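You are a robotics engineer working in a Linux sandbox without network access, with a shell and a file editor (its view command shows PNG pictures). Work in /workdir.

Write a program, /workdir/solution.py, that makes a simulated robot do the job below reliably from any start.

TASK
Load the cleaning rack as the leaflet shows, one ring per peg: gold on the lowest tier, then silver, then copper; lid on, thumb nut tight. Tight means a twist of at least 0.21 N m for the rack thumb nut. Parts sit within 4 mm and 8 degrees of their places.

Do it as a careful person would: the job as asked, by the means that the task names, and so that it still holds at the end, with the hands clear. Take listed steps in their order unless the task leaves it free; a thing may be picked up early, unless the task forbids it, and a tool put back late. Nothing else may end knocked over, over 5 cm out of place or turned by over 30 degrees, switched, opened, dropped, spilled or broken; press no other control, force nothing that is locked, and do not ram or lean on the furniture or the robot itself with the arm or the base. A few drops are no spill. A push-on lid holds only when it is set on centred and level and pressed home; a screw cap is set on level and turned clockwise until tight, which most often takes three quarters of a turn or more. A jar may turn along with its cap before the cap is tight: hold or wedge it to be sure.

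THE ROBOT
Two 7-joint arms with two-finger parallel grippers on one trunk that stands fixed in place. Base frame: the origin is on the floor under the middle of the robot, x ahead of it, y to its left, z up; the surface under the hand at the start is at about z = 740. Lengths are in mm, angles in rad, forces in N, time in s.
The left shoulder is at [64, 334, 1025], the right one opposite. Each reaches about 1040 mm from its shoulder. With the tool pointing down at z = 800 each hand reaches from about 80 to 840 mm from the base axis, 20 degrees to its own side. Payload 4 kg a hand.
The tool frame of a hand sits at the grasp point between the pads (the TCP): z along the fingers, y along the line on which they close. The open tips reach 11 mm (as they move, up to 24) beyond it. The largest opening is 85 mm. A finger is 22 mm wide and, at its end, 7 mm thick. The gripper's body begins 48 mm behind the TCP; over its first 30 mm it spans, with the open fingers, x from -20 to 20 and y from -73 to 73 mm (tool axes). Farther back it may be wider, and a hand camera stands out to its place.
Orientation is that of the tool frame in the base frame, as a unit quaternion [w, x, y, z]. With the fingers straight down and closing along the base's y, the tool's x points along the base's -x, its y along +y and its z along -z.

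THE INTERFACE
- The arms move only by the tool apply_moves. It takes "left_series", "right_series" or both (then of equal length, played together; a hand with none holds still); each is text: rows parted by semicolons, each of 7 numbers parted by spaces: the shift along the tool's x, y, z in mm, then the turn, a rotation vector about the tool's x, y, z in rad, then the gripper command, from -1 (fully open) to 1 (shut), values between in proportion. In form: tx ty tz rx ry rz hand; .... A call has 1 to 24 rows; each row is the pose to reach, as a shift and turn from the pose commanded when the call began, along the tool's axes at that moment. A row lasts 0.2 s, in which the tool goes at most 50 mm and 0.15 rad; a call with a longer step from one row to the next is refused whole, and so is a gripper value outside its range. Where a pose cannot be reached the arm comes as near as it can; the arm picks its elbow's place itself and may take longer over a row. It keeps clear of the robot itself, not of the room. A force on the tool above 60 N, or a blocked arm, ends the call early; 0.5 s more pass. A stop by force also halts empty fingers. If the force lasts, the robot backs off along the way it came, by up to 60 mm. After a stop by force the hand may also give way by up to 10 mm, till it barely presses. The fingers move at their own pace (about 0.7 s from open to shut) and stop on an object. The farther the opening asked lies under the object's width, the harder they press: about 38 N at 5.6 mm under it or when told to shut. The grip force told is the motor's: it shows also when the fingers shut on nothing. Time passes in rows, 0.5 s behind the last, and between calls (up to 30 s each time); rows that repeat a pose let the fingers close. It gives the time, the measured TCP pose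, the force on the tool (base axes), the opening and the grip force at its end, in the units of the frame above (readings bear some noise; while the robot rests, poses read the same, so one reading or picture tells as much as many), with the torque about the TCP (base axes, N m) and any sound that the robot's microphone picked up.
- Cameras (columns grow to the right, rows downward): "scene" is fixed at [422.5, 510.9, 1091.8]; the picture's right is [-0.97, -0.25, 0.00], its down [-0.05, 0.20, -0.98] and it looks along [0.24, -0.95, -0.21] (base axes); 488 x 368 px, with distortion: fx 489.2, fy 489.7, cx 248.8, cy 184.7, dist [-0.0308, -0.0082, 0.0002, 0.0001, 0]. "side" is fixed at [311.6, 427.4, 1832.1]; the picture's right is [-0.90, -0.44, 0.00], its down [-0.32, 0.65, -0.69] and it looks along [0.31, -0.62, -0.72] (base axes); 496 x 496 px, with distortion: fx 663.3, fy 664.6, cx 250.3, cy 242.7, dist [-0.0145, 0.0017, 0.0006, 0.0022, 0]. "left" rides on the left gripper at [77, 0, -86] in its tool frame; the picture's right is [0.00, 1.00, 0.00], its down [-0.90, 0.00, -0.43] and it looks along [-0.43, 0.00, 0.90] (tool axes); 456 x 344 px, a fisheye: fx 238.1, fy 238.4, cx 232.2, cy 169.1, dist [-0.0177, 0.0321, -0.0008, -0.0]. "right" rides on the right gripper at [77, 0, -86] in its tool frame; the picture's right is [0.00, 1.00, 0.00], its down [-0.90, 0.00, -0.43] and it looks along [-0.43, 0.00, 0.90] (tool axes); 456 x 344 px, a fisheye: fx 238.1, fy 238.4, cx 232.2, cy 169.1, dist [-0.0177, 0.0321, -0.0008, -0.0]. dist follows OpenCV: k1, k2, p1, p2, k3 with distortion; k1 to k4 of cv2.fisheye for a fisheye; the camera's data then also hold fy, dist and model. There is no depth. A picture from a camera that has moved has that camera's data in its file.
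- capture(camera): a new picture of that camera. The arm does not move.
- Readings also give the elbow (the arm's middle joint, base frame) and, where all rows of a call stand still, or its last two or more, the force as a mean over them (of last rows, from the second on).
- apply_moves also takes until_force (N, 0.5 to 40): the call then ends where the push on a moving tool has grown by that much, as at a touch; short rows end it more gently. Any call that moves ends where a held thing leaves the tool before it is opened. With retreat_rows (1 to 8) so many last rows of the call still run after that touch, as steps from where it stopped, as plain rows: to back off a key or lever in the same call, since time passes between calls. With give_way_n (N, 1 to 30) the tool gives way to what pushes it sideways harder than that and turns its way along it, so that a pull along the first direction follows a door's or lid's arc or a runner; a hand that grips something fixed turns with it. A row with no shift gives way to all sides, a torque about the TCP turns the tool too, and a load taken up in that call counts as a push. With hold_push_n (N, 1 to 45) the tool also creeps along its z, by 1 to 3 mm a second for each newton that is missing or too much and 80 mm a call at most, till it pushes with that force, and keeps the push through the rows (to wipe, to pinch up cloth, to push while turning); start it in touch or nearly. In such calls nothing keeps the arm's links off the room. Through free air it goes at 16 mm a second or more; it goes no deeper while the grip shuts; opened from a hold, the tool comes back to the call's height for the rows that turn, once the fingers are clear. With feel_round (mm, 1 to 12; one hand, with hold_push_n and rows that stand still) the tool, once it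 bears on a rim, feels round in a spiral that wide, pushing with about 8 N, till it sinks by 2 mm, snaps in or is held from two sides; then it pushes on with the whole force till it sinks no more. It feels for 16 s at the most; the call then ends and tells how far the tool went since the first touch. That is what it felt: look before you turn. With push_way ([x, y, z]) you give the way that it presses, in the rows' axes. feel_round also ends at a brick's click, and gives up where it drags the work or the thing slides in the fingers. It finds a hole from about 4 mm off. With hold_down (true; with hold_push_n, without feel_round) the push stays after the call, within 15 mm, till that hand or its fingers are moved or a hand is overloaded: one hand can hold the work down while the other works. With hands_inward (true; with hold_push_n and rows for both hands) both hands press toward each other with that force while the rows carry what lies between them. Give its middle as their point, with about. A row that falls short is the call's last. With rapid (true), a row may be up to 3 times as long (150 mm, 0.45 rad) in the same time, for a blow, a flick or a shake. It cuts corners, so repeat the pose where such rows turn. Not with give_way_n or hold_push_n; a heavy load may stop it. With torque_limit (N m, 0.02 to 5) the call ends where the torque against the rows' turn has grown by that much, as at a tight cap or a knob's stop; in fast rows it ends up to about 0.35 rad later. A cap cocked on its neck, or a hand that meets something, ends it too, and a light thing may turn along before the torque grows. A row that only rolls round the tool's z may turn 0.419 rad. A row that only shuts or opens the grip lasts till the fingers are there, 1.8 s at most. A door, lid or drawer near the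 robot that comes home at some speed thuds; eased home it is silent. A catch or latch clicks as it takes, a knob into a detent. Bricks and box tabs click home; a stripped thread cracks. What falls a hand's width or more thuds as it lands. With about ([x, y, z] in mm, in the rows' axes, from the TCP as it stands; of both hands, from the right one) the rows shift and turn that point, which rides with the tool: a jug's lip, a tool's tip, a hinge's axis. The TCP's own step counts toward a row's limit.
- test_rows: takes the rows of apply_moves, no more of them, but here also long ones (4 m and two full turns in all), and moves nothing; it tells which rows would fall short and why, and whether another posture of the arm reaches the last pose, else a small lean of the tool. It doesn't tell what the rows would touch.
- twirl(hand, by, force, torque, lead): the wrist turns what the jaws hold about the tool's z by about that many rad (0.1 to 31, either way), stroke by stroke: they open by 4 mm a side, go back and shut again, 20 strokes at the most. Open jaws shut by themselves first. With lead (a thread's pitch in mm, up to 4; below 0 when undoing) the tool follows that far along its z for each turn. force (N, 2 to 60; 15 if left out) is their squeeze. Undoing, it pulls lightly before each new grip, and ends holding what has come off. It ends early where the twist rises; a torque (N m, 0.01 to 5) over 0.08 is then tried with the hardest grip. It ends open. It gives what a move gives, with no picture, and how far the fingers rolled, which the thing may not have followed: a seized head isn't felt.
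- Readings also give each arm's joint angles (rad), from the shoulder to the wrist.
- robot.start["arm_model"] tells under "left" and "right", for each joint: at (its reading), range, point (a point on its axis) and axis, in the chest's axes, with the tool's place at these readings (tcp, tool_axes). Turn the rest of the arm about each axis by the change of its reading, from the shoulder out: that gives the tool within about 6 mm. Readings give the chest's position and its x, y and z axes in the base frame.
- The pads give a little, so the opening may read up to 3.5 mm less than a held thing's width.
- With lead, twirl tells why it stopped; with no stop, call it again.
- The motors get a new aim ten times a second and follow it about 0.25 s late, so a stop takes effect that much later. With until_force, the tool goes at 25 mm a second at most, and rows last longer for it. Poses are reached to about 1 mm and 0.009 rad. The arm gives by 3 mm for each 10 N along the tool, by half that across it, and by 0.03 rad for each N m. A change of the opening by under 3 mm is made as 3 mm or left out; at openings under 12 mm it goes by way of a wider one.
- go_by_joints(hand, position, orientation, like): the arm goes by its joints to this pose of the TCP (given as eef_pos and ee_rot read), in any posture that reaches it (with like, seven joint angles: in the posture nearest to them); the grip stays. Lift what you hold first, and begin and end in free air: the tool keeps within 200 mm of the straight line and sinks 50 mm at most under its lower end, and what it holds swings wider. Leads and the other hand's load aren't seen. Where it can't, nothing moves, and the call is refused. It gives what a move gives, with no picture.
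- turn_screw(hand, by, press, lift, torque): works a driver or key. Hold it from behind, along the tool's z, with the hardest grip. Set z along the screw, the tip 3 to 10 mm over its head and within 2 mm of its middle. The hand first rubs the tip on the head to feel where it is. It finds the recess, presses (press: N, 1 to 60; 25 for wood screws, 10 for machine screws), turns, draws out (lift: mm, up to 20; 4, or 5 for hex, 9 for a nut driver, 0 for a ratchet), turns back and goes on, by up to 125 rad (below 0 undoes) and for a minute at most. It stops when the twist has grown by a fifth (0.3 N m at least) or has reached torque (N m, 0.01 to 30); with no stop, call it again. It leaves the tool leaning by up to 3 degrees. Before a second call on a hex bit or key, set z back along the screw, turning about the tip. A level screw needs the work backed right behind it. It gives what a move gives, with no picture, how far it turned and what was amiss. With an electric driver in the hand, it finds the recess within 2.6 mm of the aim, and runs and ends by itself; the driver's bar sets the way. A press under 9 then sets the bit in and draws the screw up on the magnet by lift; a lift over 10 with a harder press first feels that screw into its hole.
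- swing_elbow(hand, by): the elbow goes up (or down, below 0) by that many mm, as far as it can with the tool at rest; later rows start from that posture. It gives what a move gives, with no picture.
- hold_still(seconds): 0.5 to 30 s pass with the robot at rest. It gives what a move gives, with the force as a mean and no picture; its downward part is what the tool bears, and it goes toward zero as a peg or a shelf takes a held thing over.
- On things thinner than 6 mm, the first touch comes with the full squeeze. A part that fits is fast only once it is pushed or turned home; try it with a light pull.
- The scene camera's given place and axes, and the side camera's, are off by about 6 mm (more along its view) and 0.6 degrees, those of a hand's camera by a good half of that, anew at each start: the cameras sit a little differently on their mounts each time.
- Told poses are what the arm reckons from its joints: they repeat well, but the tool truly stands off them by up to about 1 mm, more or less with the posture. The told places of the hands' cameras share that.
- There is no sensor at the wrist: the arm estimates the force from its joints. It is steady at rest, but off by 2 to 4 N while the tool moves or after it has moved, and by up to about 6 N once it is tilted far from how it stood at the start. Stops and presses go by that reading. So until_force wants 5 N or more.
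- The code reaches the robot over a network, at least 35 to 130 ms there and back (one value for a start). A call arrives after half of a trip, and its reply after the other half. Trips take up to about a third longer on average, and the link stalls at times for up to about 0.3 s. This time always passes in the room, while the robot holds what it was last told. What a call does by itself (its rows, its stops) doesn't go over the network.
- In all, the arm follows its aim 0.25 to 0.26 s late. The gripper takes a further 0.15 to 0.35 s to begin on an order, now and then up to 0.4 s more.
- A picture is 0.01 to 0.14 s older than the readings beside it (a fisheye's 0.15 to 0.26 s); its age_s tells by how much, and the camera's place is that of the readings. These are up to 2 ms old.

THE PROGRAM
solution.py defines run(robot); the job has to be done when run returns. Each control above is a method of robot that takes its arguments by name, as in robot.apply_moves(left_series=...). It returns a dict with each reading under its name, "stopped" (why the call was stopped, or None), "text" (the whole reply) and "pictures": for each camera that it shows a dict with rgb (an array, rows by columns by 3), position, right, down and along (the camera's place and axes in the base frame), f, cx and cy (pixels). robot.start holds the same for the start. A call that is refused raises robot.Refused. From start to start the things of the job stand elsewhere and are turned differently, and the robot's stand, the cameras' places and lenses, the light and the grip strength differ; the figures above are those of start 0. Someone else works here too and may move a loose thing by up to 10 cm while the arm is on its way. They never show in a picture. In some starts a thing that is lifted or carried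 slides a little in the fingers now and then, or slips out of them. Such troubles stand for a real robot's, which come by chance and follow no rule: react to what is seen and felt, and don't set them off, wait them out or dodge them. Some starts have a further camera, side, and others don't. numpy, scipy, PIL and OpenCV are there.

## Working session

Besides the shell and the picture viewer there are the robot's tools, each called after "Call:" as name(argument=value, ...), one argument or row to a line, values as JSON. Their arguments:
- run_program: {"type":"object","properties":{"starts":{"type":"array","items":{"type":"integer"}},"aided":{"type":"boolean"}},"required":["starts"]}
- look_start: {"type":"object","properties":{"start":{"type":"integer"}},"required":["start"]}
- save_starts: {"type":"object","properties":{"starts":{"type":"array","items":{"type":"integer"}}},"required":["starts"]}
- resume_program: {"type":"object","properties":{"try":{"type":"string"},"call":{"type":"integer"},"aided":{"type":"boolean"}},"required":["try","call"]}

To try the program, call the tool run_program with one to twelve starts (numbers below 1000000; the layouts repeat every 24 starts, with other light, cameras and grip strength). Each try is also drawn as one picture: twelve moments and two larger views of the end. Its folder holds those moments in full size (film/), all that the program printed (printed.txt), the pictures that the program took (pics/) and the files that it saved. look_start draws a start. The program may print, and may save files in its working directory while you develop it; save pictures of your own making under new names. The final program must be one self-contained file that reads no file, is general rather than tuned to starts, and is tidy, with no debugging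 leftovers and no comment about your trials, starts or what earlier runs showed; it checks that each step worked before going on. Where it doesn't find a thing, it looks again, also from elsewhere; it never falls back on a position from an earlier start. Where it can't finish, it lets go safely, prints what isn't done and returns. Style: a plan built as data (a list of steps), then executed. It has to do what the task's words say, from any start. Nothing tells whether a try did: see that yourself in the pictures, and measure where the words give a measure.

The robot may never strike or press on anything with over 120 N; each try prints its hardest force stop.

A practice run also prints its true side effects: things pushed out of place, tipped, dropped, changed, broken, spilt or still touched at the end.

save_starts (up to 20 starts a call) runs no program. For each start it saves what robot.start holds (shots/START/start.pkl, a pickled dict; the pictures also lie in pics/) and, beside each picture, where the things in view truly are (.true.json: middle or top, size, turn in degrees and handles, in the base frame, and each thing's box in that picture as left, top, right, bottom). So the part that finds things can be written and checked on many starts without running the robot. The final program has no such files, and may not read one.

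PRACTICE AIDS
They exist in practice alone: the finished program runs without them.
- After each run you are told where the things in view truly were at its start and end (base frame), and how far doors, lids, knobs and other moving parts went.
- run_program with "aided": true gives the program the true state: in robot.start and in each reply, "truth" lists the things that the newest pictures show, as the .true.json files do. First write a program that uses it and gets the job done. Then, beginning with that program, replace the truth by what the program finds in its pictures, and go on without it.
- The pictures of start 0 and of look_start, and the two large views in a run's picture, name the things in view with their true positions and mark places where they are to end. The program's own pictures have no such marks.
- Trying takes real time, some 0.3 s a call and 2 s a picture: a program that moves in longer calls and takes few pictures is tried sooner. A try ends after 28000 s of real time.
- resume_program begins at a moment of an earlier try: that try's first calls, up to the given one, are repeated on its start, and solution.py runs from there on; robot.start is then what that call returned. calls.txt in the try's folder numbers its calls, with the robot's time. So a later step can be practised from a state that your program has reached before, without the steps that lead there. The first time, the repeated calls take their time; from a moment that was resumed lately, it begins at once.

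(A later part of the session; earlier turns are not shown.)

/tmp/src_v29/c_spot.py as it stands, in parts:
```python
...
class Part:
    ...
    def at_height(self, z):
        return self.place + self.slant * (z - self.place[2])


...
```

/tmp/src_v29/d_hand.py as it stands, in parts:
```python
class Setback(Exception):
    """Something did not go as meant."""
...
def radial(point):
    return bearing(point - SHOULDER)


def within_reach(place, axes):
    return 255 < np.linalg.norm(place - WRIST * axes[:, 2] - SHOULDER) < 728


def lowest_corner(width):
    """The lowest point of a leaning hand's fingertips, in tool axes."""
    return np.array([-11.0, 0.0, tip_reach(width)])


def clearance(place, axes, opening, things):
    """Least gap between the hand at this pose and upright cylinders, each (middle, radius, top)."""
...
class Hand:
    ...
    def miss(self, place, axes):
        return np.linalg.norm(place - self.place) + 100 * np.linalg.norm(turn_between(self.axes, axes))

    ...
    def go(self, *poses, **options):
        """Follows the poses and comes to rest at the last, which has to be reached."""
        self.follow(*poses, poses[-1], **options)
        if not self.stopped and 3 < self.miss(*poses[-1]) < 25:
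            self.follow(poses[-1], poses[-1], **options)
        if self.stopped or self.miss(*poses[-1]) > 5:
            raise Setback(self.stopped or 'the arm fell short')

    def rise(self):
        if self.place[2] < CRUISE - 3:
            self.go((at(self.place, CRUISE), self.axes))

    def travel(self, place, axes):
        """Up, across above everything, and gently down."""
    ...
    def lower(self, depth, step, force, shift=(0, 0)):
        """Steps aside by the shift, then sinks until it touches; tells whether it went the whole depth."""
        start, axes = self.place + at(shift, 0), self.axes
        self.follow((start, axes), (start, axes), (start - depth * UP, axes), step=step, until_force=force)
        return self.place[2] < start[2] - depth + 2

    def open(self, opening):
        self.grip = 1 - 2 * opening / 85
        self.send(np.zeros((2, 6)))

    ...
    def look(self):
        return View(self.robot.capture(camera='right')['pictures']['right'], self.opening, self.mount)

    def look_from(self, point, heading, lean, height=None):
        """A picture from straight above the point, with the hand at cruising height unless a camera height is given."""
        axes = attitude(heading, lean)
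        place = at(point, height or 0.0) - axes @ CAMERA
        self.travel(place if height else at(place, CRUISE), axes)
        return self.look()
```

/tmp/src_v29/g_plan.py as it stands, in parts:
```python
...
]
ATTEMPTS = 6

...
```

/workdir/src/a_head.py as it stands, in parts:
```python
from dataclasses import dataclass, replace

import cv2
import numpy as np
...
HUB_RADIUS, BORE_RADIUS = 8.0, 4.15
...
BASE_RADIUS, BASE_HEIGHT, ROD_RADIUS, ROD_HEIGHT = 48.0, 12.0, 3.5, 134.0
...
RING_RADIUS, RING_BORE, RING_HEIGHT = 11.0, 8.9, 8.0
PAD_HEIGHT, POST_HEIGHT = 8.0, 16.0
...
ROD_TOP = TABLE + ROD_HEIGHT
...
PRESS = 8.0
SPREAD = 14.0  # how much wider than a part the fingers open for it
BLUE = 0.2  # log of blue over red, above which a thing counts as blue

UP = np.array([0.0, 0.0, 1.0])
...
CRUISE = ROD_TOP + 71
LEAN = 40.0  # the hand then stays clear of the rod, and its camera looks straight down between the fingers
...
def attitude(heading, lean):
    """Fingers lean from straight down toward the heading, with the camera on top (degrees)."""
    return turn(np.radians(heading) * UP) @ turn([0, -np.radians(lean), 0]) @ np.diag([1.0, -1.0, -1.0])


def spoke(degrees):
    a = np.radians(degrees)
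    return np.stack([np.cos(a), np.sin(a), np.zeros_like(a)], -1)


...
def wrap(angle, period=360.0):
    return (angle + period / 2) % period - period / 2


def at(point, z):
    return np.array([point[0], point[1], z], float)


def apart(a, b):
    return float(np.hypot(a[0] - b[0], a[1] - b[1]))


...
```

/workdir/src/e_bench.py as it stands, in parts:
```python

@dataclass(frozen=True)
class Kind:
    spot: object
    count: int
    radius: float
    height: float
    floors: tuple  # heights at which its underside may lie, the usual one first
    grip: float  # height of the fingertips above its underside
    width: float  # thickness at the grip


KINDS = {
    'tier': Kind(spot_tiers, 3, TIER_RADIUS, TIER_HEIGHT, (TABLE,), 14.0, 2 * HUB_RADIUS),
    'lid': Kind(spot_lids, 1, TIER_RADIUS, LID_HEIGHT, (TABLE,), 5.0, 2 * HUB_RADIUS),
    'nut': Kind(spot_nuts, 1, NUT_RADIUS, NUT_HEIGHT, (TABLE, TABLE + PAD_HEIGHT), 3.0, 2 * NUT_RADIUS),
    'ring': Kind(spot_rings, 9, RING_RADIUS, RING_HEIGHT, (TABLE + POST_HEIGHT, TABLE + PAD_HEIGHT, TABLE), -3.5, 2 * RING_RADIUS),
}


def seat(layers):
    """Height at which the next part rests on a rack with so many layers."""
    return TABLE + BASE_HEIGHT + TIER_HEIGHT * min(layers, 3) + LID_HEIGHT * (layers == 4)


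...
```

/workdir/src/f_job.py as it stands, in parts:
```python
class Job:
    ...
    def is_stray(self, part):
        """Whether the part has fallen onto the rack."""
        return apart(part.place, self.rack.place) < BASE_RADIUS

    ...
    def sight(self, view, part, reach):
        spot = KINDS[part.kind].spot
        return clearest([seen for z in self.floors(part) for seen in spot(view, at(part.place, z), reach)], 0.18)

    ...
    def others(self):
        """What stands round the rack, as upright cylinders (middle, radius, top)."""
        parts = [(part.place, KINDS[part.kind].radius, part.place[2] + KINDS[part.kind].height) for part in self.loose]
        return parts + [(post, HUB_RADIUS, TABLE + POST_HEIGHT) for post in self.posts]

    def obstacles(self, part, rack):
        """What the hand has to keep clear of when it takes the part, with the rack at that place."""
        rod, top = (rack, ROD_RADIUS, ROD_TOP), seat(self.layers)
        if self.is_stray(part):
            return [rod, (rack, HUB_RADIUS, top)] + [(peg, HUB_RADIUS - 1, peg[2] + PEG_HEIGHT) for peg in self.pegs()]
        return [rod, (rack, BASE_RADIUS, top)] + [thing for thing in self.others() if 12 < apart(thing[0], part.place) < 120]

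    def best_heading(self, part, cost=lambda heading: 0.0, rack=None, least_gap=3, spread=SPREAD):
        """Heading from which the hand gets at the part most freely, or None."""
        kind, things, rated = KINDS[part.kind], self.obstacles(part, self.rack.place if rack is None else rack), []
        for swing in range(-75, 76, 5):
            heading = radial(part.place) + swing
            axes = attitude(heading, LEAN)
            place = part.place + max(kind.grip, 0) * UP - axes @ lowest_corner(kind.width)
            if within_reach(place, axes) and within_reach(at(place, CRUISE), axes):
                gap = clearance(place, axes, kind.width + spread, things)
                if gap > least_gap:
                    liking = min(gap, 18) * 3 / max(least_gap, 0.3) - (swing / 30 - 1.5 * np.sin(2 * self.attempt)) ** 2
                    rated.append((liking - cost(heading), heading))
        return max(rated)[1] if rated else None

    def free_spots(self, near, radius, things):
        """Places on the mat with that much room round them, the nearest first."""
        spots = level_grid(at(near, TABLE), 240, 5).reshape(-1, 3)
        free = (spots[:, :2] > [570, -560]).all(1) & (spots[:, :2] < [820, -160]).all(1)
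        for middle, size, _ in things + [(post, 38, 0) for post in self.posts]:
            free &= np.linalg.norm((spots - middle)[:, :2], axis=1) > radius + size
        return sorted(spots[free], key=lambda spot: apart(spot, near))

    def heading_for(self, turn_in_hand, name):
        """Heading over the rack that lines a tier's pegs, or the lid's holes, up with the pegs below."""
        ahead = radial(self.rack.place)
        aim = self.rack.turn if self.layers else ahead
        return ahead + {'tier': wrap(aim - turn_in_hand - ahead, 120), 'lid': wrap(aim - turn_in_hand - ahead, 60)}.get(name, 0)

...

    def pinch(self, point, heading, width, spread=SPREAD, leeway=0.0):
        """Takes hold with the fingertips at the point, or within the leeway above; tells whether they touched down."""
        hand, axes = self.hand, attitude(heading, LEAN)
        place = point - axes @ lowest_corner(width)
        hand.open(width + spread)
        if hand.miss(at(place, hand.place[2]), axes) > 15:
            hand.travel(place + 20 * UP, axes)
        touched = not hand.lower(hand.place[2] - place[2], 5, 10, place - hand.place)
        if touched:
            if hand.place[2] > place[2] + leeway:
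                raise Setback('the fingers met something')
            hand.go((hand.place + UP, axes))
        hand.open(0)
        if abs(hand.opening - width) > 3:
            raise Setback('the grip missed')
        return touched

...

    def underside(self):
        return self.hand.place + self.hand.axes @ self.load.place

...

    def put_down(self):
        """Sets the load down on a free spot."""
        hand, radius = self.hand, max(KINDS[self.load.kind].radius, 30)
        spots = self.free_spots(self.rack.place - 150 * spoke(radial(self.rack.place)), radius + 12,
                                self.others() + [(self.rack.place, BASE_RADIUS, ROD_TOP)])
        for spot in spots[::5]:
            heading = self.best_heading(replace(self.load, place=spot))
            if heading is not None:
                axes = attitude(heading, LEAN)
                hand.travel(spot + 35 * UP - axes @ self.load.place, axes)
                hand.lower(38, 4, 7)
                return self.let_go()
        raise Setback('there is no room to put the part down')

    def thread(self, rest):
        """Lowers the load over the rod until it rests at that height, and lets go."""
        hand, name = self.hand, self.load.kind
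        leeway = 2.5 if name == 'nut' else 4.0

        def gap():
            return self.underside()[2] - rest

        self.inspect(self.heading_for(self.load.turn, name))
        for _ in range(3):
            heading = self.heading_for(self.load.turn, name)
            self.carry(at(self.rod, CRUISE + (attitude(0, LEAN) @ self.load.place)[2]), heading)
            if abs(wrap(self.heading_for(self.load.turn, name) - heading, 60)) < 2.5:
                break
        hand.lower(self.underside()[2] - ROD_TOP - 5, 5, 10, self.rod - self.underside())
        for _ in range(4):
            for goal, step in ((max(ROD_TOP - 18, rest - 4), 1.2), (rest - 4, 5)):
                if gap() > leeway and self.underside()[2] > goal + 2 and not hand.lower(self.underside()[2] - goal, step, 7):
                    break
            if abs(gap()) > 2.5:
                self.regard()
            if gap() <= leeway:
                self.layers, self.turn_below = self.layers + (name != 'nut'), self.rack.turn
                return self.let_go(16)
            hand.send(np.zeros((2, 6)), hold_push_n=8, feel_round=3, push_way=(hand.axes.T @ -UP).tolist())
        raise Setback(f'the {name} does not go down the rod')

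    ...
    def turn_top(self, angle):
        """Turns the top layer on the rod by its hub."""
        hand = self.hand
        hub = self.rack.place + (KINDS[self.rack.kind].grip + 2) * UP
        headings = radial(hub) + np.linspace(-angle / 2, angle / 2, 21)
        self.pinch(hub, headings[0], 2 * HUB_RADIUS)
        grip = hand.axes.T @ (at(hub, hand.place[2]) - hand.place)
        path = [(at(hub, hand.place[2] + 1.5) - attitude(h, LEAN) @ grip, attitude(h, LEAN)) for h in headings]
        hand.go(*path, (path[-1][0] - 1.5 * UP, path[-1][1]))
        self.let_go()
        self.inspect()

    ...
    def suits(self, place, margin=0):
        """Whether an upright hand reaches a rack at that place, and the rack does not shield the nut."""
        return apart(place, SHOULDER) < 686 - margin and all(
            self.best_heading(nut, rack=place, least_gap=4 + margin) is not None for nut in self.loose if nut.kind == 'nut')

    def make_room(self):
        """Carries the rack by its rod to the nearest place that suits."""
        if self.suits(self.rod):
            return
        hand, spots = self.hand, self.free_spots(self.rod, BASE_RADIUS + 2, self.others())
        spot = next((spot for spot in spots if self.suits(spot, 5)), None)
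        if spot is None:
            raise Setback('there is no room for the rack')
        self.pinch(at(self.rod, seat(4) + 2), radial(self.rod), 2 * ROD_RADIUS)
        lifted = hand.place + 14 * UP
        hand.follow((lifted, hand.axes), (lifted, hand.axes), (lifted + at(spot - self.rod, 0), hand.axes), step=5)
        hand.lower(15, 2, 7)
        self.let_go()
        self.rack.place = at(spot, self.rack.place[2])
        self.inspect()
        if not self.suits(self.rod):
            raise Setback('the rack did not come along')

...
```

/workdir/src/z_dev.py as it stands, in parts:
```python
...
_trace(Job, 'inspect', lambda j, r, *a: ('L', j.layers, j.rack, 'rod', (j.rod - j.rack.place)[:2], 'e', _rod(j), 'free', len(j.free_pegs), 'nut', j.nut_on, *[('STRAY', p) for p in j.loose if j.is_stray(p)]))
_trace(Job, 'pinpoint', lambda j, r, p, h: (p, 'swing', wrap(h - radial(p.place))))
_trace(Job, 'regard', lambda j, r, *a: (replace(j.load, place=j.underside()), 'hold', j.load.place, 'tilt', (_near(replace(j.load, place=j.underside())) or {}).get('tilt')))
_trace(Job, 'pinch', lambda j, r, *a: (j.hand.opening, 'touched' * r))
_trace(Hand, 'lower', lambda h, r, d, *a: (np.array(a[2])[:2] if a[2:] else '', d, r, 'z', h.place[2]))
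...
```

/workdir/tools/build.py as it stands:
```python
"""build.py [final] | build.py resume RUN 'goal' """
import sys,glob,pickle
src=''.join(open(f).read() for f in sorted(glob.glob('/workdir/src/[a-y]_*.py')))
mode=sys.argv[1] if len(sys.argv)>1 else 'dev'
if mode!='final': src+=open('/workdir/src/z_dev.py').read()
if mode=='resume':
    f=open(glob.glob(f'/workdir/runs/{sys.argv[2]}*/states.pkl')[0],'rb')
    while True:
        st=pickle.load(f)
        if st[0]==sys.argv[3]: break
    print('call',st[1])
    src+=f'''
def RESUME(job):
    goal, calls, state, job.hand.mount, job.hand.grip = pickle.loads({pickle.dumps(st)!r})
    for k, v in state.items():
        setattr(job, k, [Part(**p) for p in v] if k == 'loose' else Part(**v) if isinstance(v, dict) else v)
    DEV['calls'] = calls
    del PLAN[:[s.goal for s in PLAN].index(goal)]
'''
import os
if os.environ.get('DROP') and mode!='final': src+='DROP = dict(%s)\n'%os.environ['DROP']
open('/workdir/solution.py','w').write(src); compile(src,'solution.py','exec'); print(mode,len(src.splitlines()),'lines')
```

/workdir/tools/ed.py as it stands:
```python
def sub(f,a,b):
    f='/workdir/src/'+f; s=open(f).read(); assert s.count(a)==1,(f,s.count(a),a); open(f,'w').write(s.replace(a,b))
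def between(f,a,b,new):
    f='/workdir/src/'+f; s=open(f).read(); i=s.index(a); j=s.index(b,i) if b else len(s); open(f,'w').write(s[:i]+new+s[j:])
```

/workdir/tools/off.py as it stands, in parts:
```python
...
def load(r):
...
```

```bash
cd /workdir; sed -i "s|^    del PLAN\[:\[s.goal for s in PLAN\].index(goal)\]|&\n    if os.environ.get('X') or {bool(os.environ.get('LOOK'))}: job.inspect()|; s|^import sys,glob,pickle|import sys,glob,pickle,os|" tools/build.py; sed -i "s|if os.environ.get('X') or |if |" tools/build.py; sed -i 's/^ATTEMPTS = 6/ATTEMPTS = 8/' src/g_plan.py; cat >> tools/build.py <<'E'
E
sed -i "s|^import os$|if os.environ.get('UNTIL') and mode!='final': src+='del PLAN[[s.goal for s in PLAN].index(%r)+1:]\\\\n'%os.environ['UNTIL']|" tools/build.py; cat tools/build.py | tail -12; LOOK=1 UNTIL='tier 2 in line' python3 tools/build.py resume 022_start1 'silver ring 2 on its peg'
```

```text
    src+=f'''
def RESUME(job):
    goal, calls, state, job.hand.mount, job.hand.grip = pickle.loads({pickle.dumps(st)!r})
    for k, v in state.items():
        setattr(job, k, [Part(**p) for p in v] if k == 'loose' else Part(**v) if isinstance(v, dict) else v)
    DEV['calls'] = calls
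    del PLAN[:[s.goal for s in PLAN].index(goal)]
    if {bool(os.environ.get('LOOK'))}: job.inspect()
'''
if os.environ.get('UNTIL') and mode!='final': src+='del PLAN[[s.goal for s in PLAN].index(%r)+1:]\n'%os.environ['UNTIL']
if os.environ.get('DROP') and mode!='final': src+='DROP = dict(%s)\n'%os.environ['DROP']
open('/workdir/solution.py','w').write(src); compile(src,'solution.py','exec'); print(mode,len(src.splitlines()),'lines')
call 199
resume 1171 lines
```

Call:
resume_program(
  try="022_start1",
  call=199,
  aided=true,
)

```text
start 1: the program ran to its end; ended at 959 s after 312 calls; force stops 0; side effects: pk brush tipped; pk brush was pushed out of place; picture: runs/031_start1/film.png
truly, at the start (base frame, mm): cleaning rack stand middle [732.0, -424.0, 807.0], turned -86.0 degrees; peg tier middle [565.0, -580.0, 756.0], turned 45.0 degrees; plain gold ring middle [640.0, -228.0, 760.0], turned -90.0 degrees; plain gold ring middle [695.0, -332.0, 760.0], turned -90.0 degrees; plain gold ring middle [750.0, -280.0, 760.0], turned -90.0 degrees; peg tier middle [705.0, -595.0, 756.0], turned -65.0 degrees; plain silver ring middle [640.0, -280.0, 760.0], turned -90.0 degrees; plain silver ring middle [695.0, -228.0, 760.0], turned -90.0 degrees; plain silver ring middle [750.0, -332.0, 760.0], turned -90.0 degrees; peg tier middle [820.0, -595.0, 756.0], turned -40.0 degrees; plain copper ring middle [640.0, -332.0, 760.0], turned -90.0 degrees; plain copper ring middle [695.0, -280.0, 760.0], turned -90.0 degrees; plain copper ring middle [750.0, -228.0, 760.0], turned -90.0 degrees; rack lid middle [569.0, -430.0, 749.0], turned -94.0 degrees; rack thumb nut middle [832.0, -380.0, 749.0], turned -30.0 degrees; rouge bar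 middle [585.0, -115.0, 767.0], turned -96.0 degrees
truly, at the end (base frame, mm): cleaning rack stand middle [730.0, -422.0, 807.0], turned -86.0 degrees; peg tier middle [565.0, -580.0, 756.0], turned 45.0 degrees; plain gold ring middle [761.0, -426.0, 759.0], turned 37.0 degrees; plain gold ring middle [718.0, -393.0, 759.0], turned -113.0 degrees; plain gold ring middle [711.0, -446.0, 759.0], turned -82.0 degrees; peg tier middle [730.0, -422.0, 767.0], turned -158.0 degrees; plain silver ring middle [718.0, -391.0, 794.0], turned 151.0 degrees; plain silver ring middle [711.0, -447.0, 790.0], turned -81.0 degrees; plain silver ring middle [709.0, -413.0, 794.0], turned 53.0 degrees; peg tier middle [729.0, -422.0, 799.0], turned -157.0 degrees; plain copper ring middle [640.0, -332.0, 760.0], turned -90.0 degrees; plain copper ring middle [695.0, -280.0, 760.0], turned -90.0 degrees; plain copper ring middle [750.0, -228.0, 760.0], turned -90.0 degrees; rack lid middle [569.0, -430.0, 749.0], turned -94.0 degrees; rack thumb nut middle [832.0, -380.0, 749.0], turned -30.0 degrees; rouge bar middle [585.0, -115.0, 767.0], turned -96.0 degrees
silver ring 3 on its peg: not yet (no silver ring can be taken)
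silver ring 3 on its peg: not yet (no silver ring can be taken)
silver ring 3 on its peg: not yet (no silver ring can be taken)
silver ring 3 on its peg: not yet (no silver ring can be taken)
silver ring 3 on its peg: not yet (no silver ring can be taken)
silver ring 3 on its peg: not yet (no silver ring can be taken)
silver ring 3 on its peg: not yet (no silver ring can be taken)
silver ring 3 on its peg: not yet (no silver ring can be taken)
Not done: silver ring 3 on its peg, tier 2 in line
```

```bash
cd /workdir; sed -E 's/ +/ /g; s/\[ /[/g' runs/031_start1/out.txt | cut -c1-190 | head -40
```

```text
 392 #201 inspect L 2 tier[731.6 -421.8 783. ] 0.82 h-0.5 t114 e[0.6 2.2 1. ] rod [0.2 -0.7] e [0.9 1.5] free 2 nut False (STRAY, silver[733.3 -444.1 786. ] 0.36 h-14.0 t0 e[-1.7 -0.1 2. ])
 392 #201 == silver ring 2 on its peg
 403 #205 lower [-0.2 -0.6] 20.38 True z 824.60
 404 #206 pinch 16.00 
 418 #213 inspect L 2 tier[729.8 -421. 783. ] 0.83 h-0.2 t113 e[0.8 1. 0. ] rod [-0.1 -0.8] e [-0.3 0.2] free 2 nut False (STRAY, silver[711.3 -411.3 786. ] 0.32 h-20.6 t0 e[0.3 2.7 1. ])
 418 #213 turn_top
 420 #215 sight silver[694.5 -227.5 756. ] 0.63 h-1.9 t0 e[-0.5 0.5 0. ]
 428 #218 sight silver[695.3 -227. 756. ] 0.94 h1.1 t0 e[0.3 1. 0. ]
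 428 #218 pinpoint silver[695.3 -227. 756. ] 0.83 h0.2 t0 e[0.3 1. 0. ] swing 34.99
 432 #220 lower [1.6 -0.1] 35.46 True z 777.90
 433 #221 pinch 22.10 
 437 #224 inspect L 2 tier[729.7 -422. 783. ] 0.81 h-1.4 t113 e[0.7 0. 0. ] rod [-0.4 -0.4] e [-0.7 -0.3] free 2 nut False (STRAY, silver[710.4 -412.3 786. ] 0.37 h-18.4 t0 e[-0.6 1.7 1. ])
 444 #227 regard silver[710.2 -448.6 812.7] 0.83 h0.2 t-53 e[0.2 1.4 0.7] hold [-8.9 0.3 21.1] tilt 2
 447 #228 lower [1.4 2.6] 23 True z 812.00
 458 #232 unwind [-2. 16. 1. 103. -3. 37. 6.]
 460 #234 inspect L 2 tier[729.5 -420.7 783. ] 0.85 h-1.4 t113 e[0.5 1.3 0. ] rod [0.2 -0.8] e [-0.2 0.5] free 1 nut False (STRAY, silver[708.7 -410.5 786. ] 0.26 h-16.8 t0 e[-0.3 2.5 2. ])
 460 #234 == silver ring 3 on its peg
 463 #236 sight copper[749.9 -227.2 756. ] 0.77 h2.7 t0 e[-0.1 0.8 0. ]
 470 #239 sight copper[750.3 -227.6 756. ] 0.93 h1.2 t0 e[0.3 0.4 0. ]
 470 #239 pinpoint copper[750.3 -227.6 756. ] 0.84 h2.6 t0 e[0.3 0.4 0. ] swing 15.03
 474 #242 sight copper[642.8 -329.1 740. ] 0.51 h-23.8 t0 e[2.8 2.9 -16. ]
 482 #245 sight copper[640.2 -331.6 756. ] 0.80 h-0.8 t0 e[0.2 0.4 0. ]
 482 #245 pinpoint copper[640.2 -331.6 756. ] 0.75 h2.2 t0 e[0.2 0.4 0. ] swing -14.95
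 485 #248 sight copper[694.9 -278.6 756. ] 0.77 h4.7 t0 e[-0.1 1.4 0. ]
 493 #251 sight copper[695.1 -279.1 756. ] 0.92 h1.3 t0 e[0.1 0.9 0. ]
 493 #251 pinpoint copper[695.1 -279.1 756. ] 0.55 h-102.9 t0 e[0.1 0.9 0. ] swing 19.99
 493 #251 PRINT silver ring 3 on its peg: not yet (no silver ring can be taken)
 501 #255 unwind [-4. 16. -1. 103. -2. 37. 5.]
 517 #267 survey rack tier[729.3 -421.1 783. ] 0.95 h-0.8 t113 e[0.3 0.9 0. ] ((tier, 565, -578, 0.90), (lid, 569, -428, 1.10), (nut, 829, -379, 0.90), (copper, 640, -331, 0.90), (copper, 74
 517 #267 recover
 520 #269 inspect L 2 tier[729.8 -420.5 783. ] 0.80 h-0.8 t113 e[0.8 1.5 0. ] rod [-0. -0.6] e [-0.3 0.9] free 1 nut False (STRAY, silver[709. -410.2 786. ] 0.49 h-15.5 t0 e[0. 2.8 2. ])
 523 #271 sight silver[761.7 -111.4 740. ] 0.27 h27.4 t0
 531 #274 sight None
 531 #274 pinpoint silver[750.1 -102.1 756. ] 0.29 h15.8 t0 swing 40.00
 535 #277 sight copper[642.8 -329.4 740. ] 0.47 h-35.3 t0 e[2.8 2.6 -16. ]
 544 #280 sight copper[640.2 -331.2 756. ] 0.85 h1.4 t0 e[0.2 0.8 0. ]
 544 #280 pinpoint copper[640.2 -331.2 756. ] 0.85 h1.0 t0 e[0.2 0.8 0. ] swing 40.02
 548 #283 sight copper[749.3 -227.2 756. ] 0.80 h0.2 t0 e[-0.7 0.8 0. ]
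 556 #286 sight copper[750.4 -227.1 756. ] 0.94 h1.1 t0 e[0.4 0.9 0. ]
 556 #286 pinpoint copper[750.4 -227.1 756. ] 0.52 h-105.0 t0 e[0.4 0.9 0. ] swing 39.97
```

```bash
cd /workdir; python3 - <<'E'
exec(open('/workdir/tools/ed.py').read())
between('f_job.py','    def best_heading(','    def free_spots','''    def best_grasp(self, part, cost=lambda heading: 0.0, rack=None, least_gap=3, sides=(0,)):
        """The grasp with which the hand gets at the part most freely, or None."""
        things, rated = self.obstacles(part, self.rack.place if rack is None else rack), []
        for swing, side in product(range(-75, 76, 5), sides):
            grasp = grasp_for(part.kind, radial(part.place) + swing, side)
            place, axes = grasp.pose(part.place)
            if within_reach(place, axes) and within_reach(at(place, CRUISE), axes):
                gap = clearance(place, axes, grasp.width + grasp.spread, things)
                if gap > least_gap:
                    ease = min(gap, 18) - (swing / 30 - 1.5 * np.sin(2 * self.attempt)) ** 2 - cost(grasp.heading)
                    rated.append((ease, grasp))
        return max(rated, key=lambda pair: pair[0])[1] if rated else None

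''')
sub('e_bench.py','''def seat(layers):''','''@dataclass(frozen=True)
class Grasp:
    heading: float
    width: float
    height: float = 0.0  # of the fingertips above the point taken
    aside: float = 0.0  # how far to the left of that point they close
    spread: float = 14.0  # how much wider they come down

    def pose(self, point):
        axes = attitude(self.heading, LEAN)
        return point + self.height * UP + self.aside * spoke(self.heading + 90) - axes @ lowest_corner(self.width), axes


def grasp_for(name, heading, side=0):
    """Across the part, or by a ring's wall on that side."""
    if side:
        return Grasp(heading, RING_RADIUS - RING_BORE, 3.0, side * (RING_RADIUS + RING_BORE) / 2, 7.0)
    return Grasp(heading, KINDS[name].width, KINDS[name].grip)


def seat(layers):''')
sub('a_head.py','SPREAD = 14.0  # how much wider than a part the fingers open for it\n','')
sub('a_head.py','import dataclass, replace\n','import dataclass, replace\nfrom itertools import product\n')
between('f_job.py','    def pinch(','    def underside','''    def pinch(self, point, grasp, leeway=0.0):
        """Takes hold at the point, or within the leeway above it; gives how much higher the fingers touched down."""
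        hand, (place, axes), higher = self.hand, grasp.pose(point), 0.0
        hand.open(grasp.width + grasp.spread)
        if hand.miss(at(place, hand.place[2]), axes) > 15:
            hand.travel(place + 20 * UP, axes)
        if not hand.lower(hand.place[2] - place[2], 5, 10, place - hand.place):
            higher = hand.place[2] - place[2]
            if higher > leeway:
                raise Setback('the fingers met something')
            hand.go((hand.place + UP, axes))
        hand.open(0)
        if abs(hand.opening - grasp.width) > 3:
            raise Setback('the grip missed')
        return higher

    def let_go(self, spread=14):
        self.hand.open(min(self.hand.opening + spread, 85))
        self.load = None
        self.hand.rise()

    def is_real(self, part):
        """Looks at a part from afar again; a doubtful one has to show where its lines of sight cross."""
        ahead = radial(part.place)
        seen = self.sight(self.hand.look_from(part.place - 70 * spoke(ahead), ahead, 25), part, 20)
        if part.score < 0.5:
            if seen is None or min(apart(seen.at_height(z), part.at_height(z)) for z in self.floors(part)) > 6:
                return False
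        elif seen is None:
            raise Setback(f'the {part.kind} is not where it was')
        part.place = seen.place
        return True

    def pinpoint(self, part, grasp):
        """Looks at a loose part from just above it with the hand open; tells whether it is there."""
        hand, floors = self.hand, self.floors(part)
        hand.grip = 1 - 2 * (KINDS[part.kind].width + 14) / 85
        if not self.is_stray(part) and not self.is_real(part):
            return False
        hand.travel(*replace(grasp, aside=0.0).pose(at(part.place, floors[0] + 34)))
        seen = self.sight(hand.look(), part, 10)
        if seen is None:
            return False
        z = seen.place[2] + seen.higher
        z = next((floor for floor in floors if -3.5 < z - floor < 5), max(z, floors[-1]))
        part.place, part.turn, part.metal = seen.at_height(z), seen.turn, seen.metal
        return True

    def fetch(self, name, metal=None):
        """Picks up a loose part, unless the hand holds one; a ring in a tight place is first moved into the open."""
        if self.load is not None:
            return
        hand, ahead = self.hand, radial(self.rack.place)
        for part in sorted((part for part in self.loose if part.kind == name), key=lambda part: (
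                not self.is_stray(part), part.metal != metal, apart(part.place, self.rack.place) if name == 'tier' else -part.score)):
            grasp = self.best_grasp(part, lambda heading: ((self.heading_for(part.turn - heading, name) - ahead) / 30) ** 2)
            if grasp is None and name == 'ring':
                grasp = self.best_grasp(part, least_gap=1.5, sides=(-1, 1))
            if grasp is not None and self.pinpoint(part, grasp) and part.metal == metal:
                higher = self.pinch(part.place, grasp, PAD_HEIGHT + 5)
                underside = part.place + max(higher + min(grasp.height, 0), 0) * UP
                self.loose.remove(part)
                self.load = replace(part, place=hand.axes.T @ (underside - hand.place), turn=part.turn - grasp.heading)
                hand.rise()
                if grasp.aside:
                    self.put_down()
                return self.fetch(name, metal)
        raise Setback(f'no {metal or "loose"} {name} can be taken')

''')
between('f_job.py','    def put_down(','    def thread','''    def put_down(self):
        """Sets the load down on a free spot."""
        hand, things = self.hand, self.others() + [(self.rack.place, BASE_RADIUS, ROD_TOP)]
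        near = self.rack.place - 150 * spoke(radial(self.rack.place))
        for spot in self.free_spots(near, max(KINDS[self.load.kind].radius, 30) + 12, things)[::5]:
            part = replace(self.load, place=spot, score=1.0)
            grasp = self.best_grasp(part)
            if grasp is not None:
                axes = attitude(grasp.heading, LEAN)
                hand.travel(spot + 35 * UP - axes @ self.load.place, axes)
                hand.lower(38, 4, 7)
                self.loose.append(replace(part, turn=part.turn + grasp.heading))
                return self.let_go(8)
        raise Setback('there is no room to put the part down')

''')
sub('f_job.py','self.pinch(hub, headings[0], 2 * HUB_RADIUS)','self.pinch(hub, Grasp(headings[0], 2 * HUB_RADIUS))')
sub('f_job.py','self.pinch(at(self.rod, seat(4) + 2), radial(self.rod), 2 * ROD_RADIUS)','self.pinch(at(self.rod, seat(4) + 2), Grasp(radial(self.rod), 2 * ROD_RADIUS))')
sub('f_job.py','self.best_heading(nut,','self.best_grasp(nut,')
sub('z_dev.py',"lambda j, r, p, h: (p, 'swing', wrap(h - radial(p.place)))","lambda j, r, p, g: (r, p, 'swing', wrap(g.heading - radial(p.place)), 'wall' * bool(g.aside))")
sub('z_dev.py',"'touched' * r","'touched %.1f' % r if r else ''")
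E
LOOK=1 UNTIL='tier 2 in line' python3 tools/build.py resume 022_start1 'silver ring 2 on its peg'
```

```text
call 199
resume 1199 lines
```

Call:
resume_program(
  try="022_start1",
  call=199,
  aided=true,
)

```text
start 1: the program ran to its end; ended at 1021 s after 341 calls; force stops 0; side effects: none; picture: runs/032_start1/film.png
truly, at the start (base frame, mm): cleaning rack stand middle [732.0, -424.0, 807.0], turned -86.0 degrees; peg tier middle [565.0, -580.0, 756.0], turned 45.0 degrees; plain gold ring middle [640.0, -228.0, 760.0], turned -90.0 degrees; plain gold ring middle [695.0, -332.0, 760.0], turned -90.0 degrees; plain gold ring middle [750.0, -280.0, 760.0], turned -90.0 degrees; peg tier middle [705.0, -595.0, 756.0], turned -65.0 degrees; plain silver ring middle [640.0, -280.0, 760.0], turned -90.0 degrees; plain silver ring middle [695.0, -228.0, 760.0], turned -90.0 degrees; plain silver ring middle [750.0, -332.0, 760.0], turned -90.0 degrees; peg tier middle [820.0, -595.0, 756.0], turned -40.0 degrees; plain copper ring middle [640.0, -332.0, 760.0], turned -90.0 degrees; plain copper ring middle [695.0, -280.0, 760.0], turned -90.0 degrees; plain copper ring middle [750.0, -228.0, 760.0], turned -90.0 degrees; rack lid middle [569.0, -430.0, 749.0], turned -94.0 degrees; rack thumb nut middle [832.0, -380.0, 749.0], turned -30.0 degrees; rouge bar middle [585.0, -115.0, 767.0], turned -96.0 degrees
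truly, at the end (base frame, mm): cleaning rack stand middle [732.0, -422.0, 807.0], turned -85.0 degrees; peg tier middle [565.0, -580.0, 756.0], turned 45.0 degrees; plain gold ring middle [764.0, -425.0, 759.0], turned 38.0 degrees; plain gold ring middle [720.0, -392.0, 759.0], turned -112.0 degrees; plain gold ring middle [714.0, -446.0, 759.0], turned -82.0 degrees; peg tier middle [732.0, -421.0, 767.0], turned -157.0 degrees; plain silver ring middle [720.0, -392.0, 790.0], turned 149.0 degrees; plain silver ring middle [714.0, -447.0, 790.0], turned -33.0 degrees; plain silver ring middle [713.0, -413.0, 794.0], turned 64.0 degrees; peg tier middle [732.0, -421.0, 799.0], turned -157.0 degrees; plain copper ring middle [640.0, -332.0, 760.0], turned -90.0 degrees; plain copper ring middle [695.0, -280.0, 760.0], turned -90.0 degrees; plain copper ring middle [750.0, -228.0, 760.0], turned -90.0 degrees; rack lid middle [569.0, -430.0, 749.0], turned -94.0 degrees; rack thumb nut middle [832.0, -380.0, 749.0], turned -30.0 degrees; rouge bar middle [585.0, -115.0, 767.0], turned -96.0 degrees
silver ring 3 on its peg: not yet (no silver ring can be taken)
silver ring 3 on its peg: not yet (no silver ring can be taken)
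silver ring 3 on its peg: not yet (no silver ring can be taken)
silver ring 3 on its peg: not yet (no silver ring can be taken)
silver ring 3 on its peg: not yet (no silver ring can be taken)
silver ring 3 on its peg: not yet (no silver ring can be taken)
silver ring 3 on its peg: not yet (no silver ring can be taken)
silver ring 3 on its peg: not yet (no silver ring can be taken)
Not done: silver ring 3 on its peg, tier 2 in line
```

```bash
cd /workdir; sed -E 's/ +/ /g; s/\[ /[/g' runs/032_start1/out.txt | cut -c1-190 | head -40
```

```text
 392 #201 inspect L 2 tier[732.4 -422.5 783. ] 0.84 h0.1 t114 e[1.4 1.5 1. ] rod [-0.7 -0.8] e [0.6 0.7] free 2 nut False (STRAY, silver[733.9 -444.9 786. ] 0.40 h-7.5 t0 e[-1.1 -0.9 2. ])
 392 #201 == silver ring 2 on its peg
 403 #205 lower [1.1 -0.1] 19.48 True z 825.10
 404 #206 pinch 16.00 
 418 #213 inspect L 2 tier[732.5 -420.9 783. ] 0.89 h-1.5 t113 e[0.5 1.1 1. ] rod [-0.9 -0.5] e [-0.4 1.5] free 2 nut False (STRAY, silver[713. -411.4 786. ] 0.33 h-23.3 t0 e[-0. 2.6 2. ])
 418 #213 turn_top
 420 #215 sight silver[694.4 -227. 756. ] 0.71 h-3.0 t0 e[-0.6 1. 0. ]
 428 #218 sight silver[695.4 -227.1 756. ] 0.95 h2.1 t0 e[0.4 0.9 0. ]
 428 #218 pinpoint True silver[695.4 -227.1 756. ] 0.83 h0.2 t0 e[0.4 0.9 0. ] swing -15.00 
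 431 #220 lower [0.5 -0.7] 33.56 True z 777.90
 433 #221 pinch 22.10 
 438 #224 inspect L 2 tier[732.5 -421.7 783. ] 0.90 h-0.7 t113 e[0.5 0.3 1. ] rod [-0.4 -0.5] e [0.2 0.8] free 2 nut False (STRAY, silver[713.2 -412.2 786. ] 0.36 h-26.3 t0 e[0.2 1.8 2. ])
 445 #227 regard silver[714.8 -446.2 813.5] 0.83 h0.2 t-53 e[0.8 0.8 -0.5] hold [-7.9 -0. 22.3] tilt 1
 448 #228 lower [-0.5 -0. ] 23 True z 812.60
 460 #232 unwind [-3. 16. -0. 103. -2. 37. 5.]
 462 #234 inspect L 2 tier[732.4 -421.3 783. ] 0.85 h-1.3 t113 e[0.4 1.7 0. ] rod [-0.2 -0.1] e [0.2 1.6] free 1 nut False
 462 #234 == silver ring 3 on its peg
 472 #238 lower [0.2 1.1] 19.48 True z 824.70
 474 #239 pinch 16.00 
 486 #245 inspect L 2 tier[733.7 -421.2 783. ] 0.88 h-0.4 t113 e[0.7 0.8 0. ] rod [-0. -0.8] e [0.7 1. ] free 1 nut False (STRAY, silver[734.7 -443.2 786. ] 0.52 h-6.8 t0 e[-1.3 -0.2 1. ])
 486 #245 turn_top
 489 #247 sight copper[749.8 -227.2 756. ] 0.75 h1.8 t0 e[-0.2 0.8 0. ]
 497 #250 sight copper[750.5 -227.1 756. ] 0.93 h1.4 t0 e[0.5 0.9 0. ]
 497 #250 pinpoint True copper[750.5 -227.1 756. ] 0.84 h2.6 t0 e[0.5 0.9 0. ] swing 29.99 
 502 #253 sight copper[642.9 -329.6 740. ] 0.45 h-34.6 t0 e[2.9 2.4 -16. ]
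 510 #256 sight copper[640.2 -330.9 756. ] 0.82 h-0.3 t0 e[0.2 1.1 0. ]
 510 #256 pinpoint True copper[640.2 -330.9 756. ] 0.75 h2.2 t0 e[0.2 1.1 0. ] swing -0.02 
 514 #259 sight copper[694.8 -278.9 756. ] 0.79 h2.6 t0 e[-0.2 1.1 0. ]
 521 #262 sight copper[695.3 -279.2 756. ] 0.92 h1.3 t0 e[0.3 0.8 0. ]
 521 #262 pinpoint True copper[695.3 -279.2 756. ] 0.55 h-102.9 t0 e[0.3 0.8 0. ] swing -5.00 
 521 #262 PRINT silver ring 3 on its peg: not yet (no silver ring can be taken)
 530 #266 unwind [-4. 16. -1. 103. -2. 36. 4.]
 544 #278 survey rack tier[733.6 -420.8 783. ] 1.01 h-0.0 t113 e[0.6 1.2 0. ] ((tier, 565, -578, 0.90), (lid, 569, -428, 1.10), (nut, 830, -378, 0.90), (nut, 757, -333, 0.20), (copper, 640, 
 544 #278 recover
 547 #280 inspect L 2 tier[733.6 -421.1 783. ] 0.92 h-0.2 t113 e[0.6 0.9 0. ] rod [-0.8 -1. ] e [-0.2 0.9] free 1 nut False (STRAY, silver[734.6 -443.2 786. ] 0.56 h-7.5 t0 e[-1.4 -0.2 1. ])
 558 #284 lower [0.2 -0.3] 19.48 True z 824.90
 560 #285 pinch 16.00 
 571 #290 inspect L 2 tier[732.8 -419.9 783. ] 0.87 h-0.8 t113 e[0.8 1.1 0. ] rod [0.3 -0.8] e [1. 1.3] free 1 nut False (STRAY, silver[713.3 -410.6 786. ] 0.32 h-27.0 t0 e[0.3 2.4 1. ])
 571 #290 turn_top
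 574 #292 sight silver[758.5 -112.3 756. ] 0.29 h13.4 t0
```

```bash
cd /workdir; ls; ls src tools; wc -l src/*; ls runs | tail -20
```

```text
pics
runs
shots
solution.py
src
start0
tools
view
src:
a_head.py
b_view.py
c_spot.py
d_hand.py
e_bench.py
f_job.py
g_plan.py
z_dev.py

tools:
around.sh
base.py
build.py
cam.py
ed.py
ex1.py
ex2.py
ex3.py
ex4.py
ex4_lib.py
ex5.py
ex6.py
ex7.py
ex8.py
mont.py
mv.sh
off.py
show.py
show.sh
summ.py
t1.py
t10.py
t11.py
t12.py
t13.py
t14.py
t15.py
t16.py
t17.py
t18.py
t19.py
t2.py
t20.py
t21.py
t22.py
t23.py
t24.py
t25.py
t3.py
t4.py
t5.py
t6.py
t7.py
t8.py
t9.py
tg.sh
   72 src/a_head.py
  168 src/b_view.py
   93 src/c_spot.py
  139 src/d_hand.py
   65 src/e_bench.py
  450 src/f_job.py
   56 src/g_plan.py
  147 src/z_dev.py
 1190 total
025_start10
026_start6
027_start6
028_start10
028_start12
028_start14
028_start16
028_start18
028_start19
028_start2
028_start20
028_start22
028_start23
029_start14
030_start1
030_start16
030_start22
030_start5
031_start1
032_start1
```

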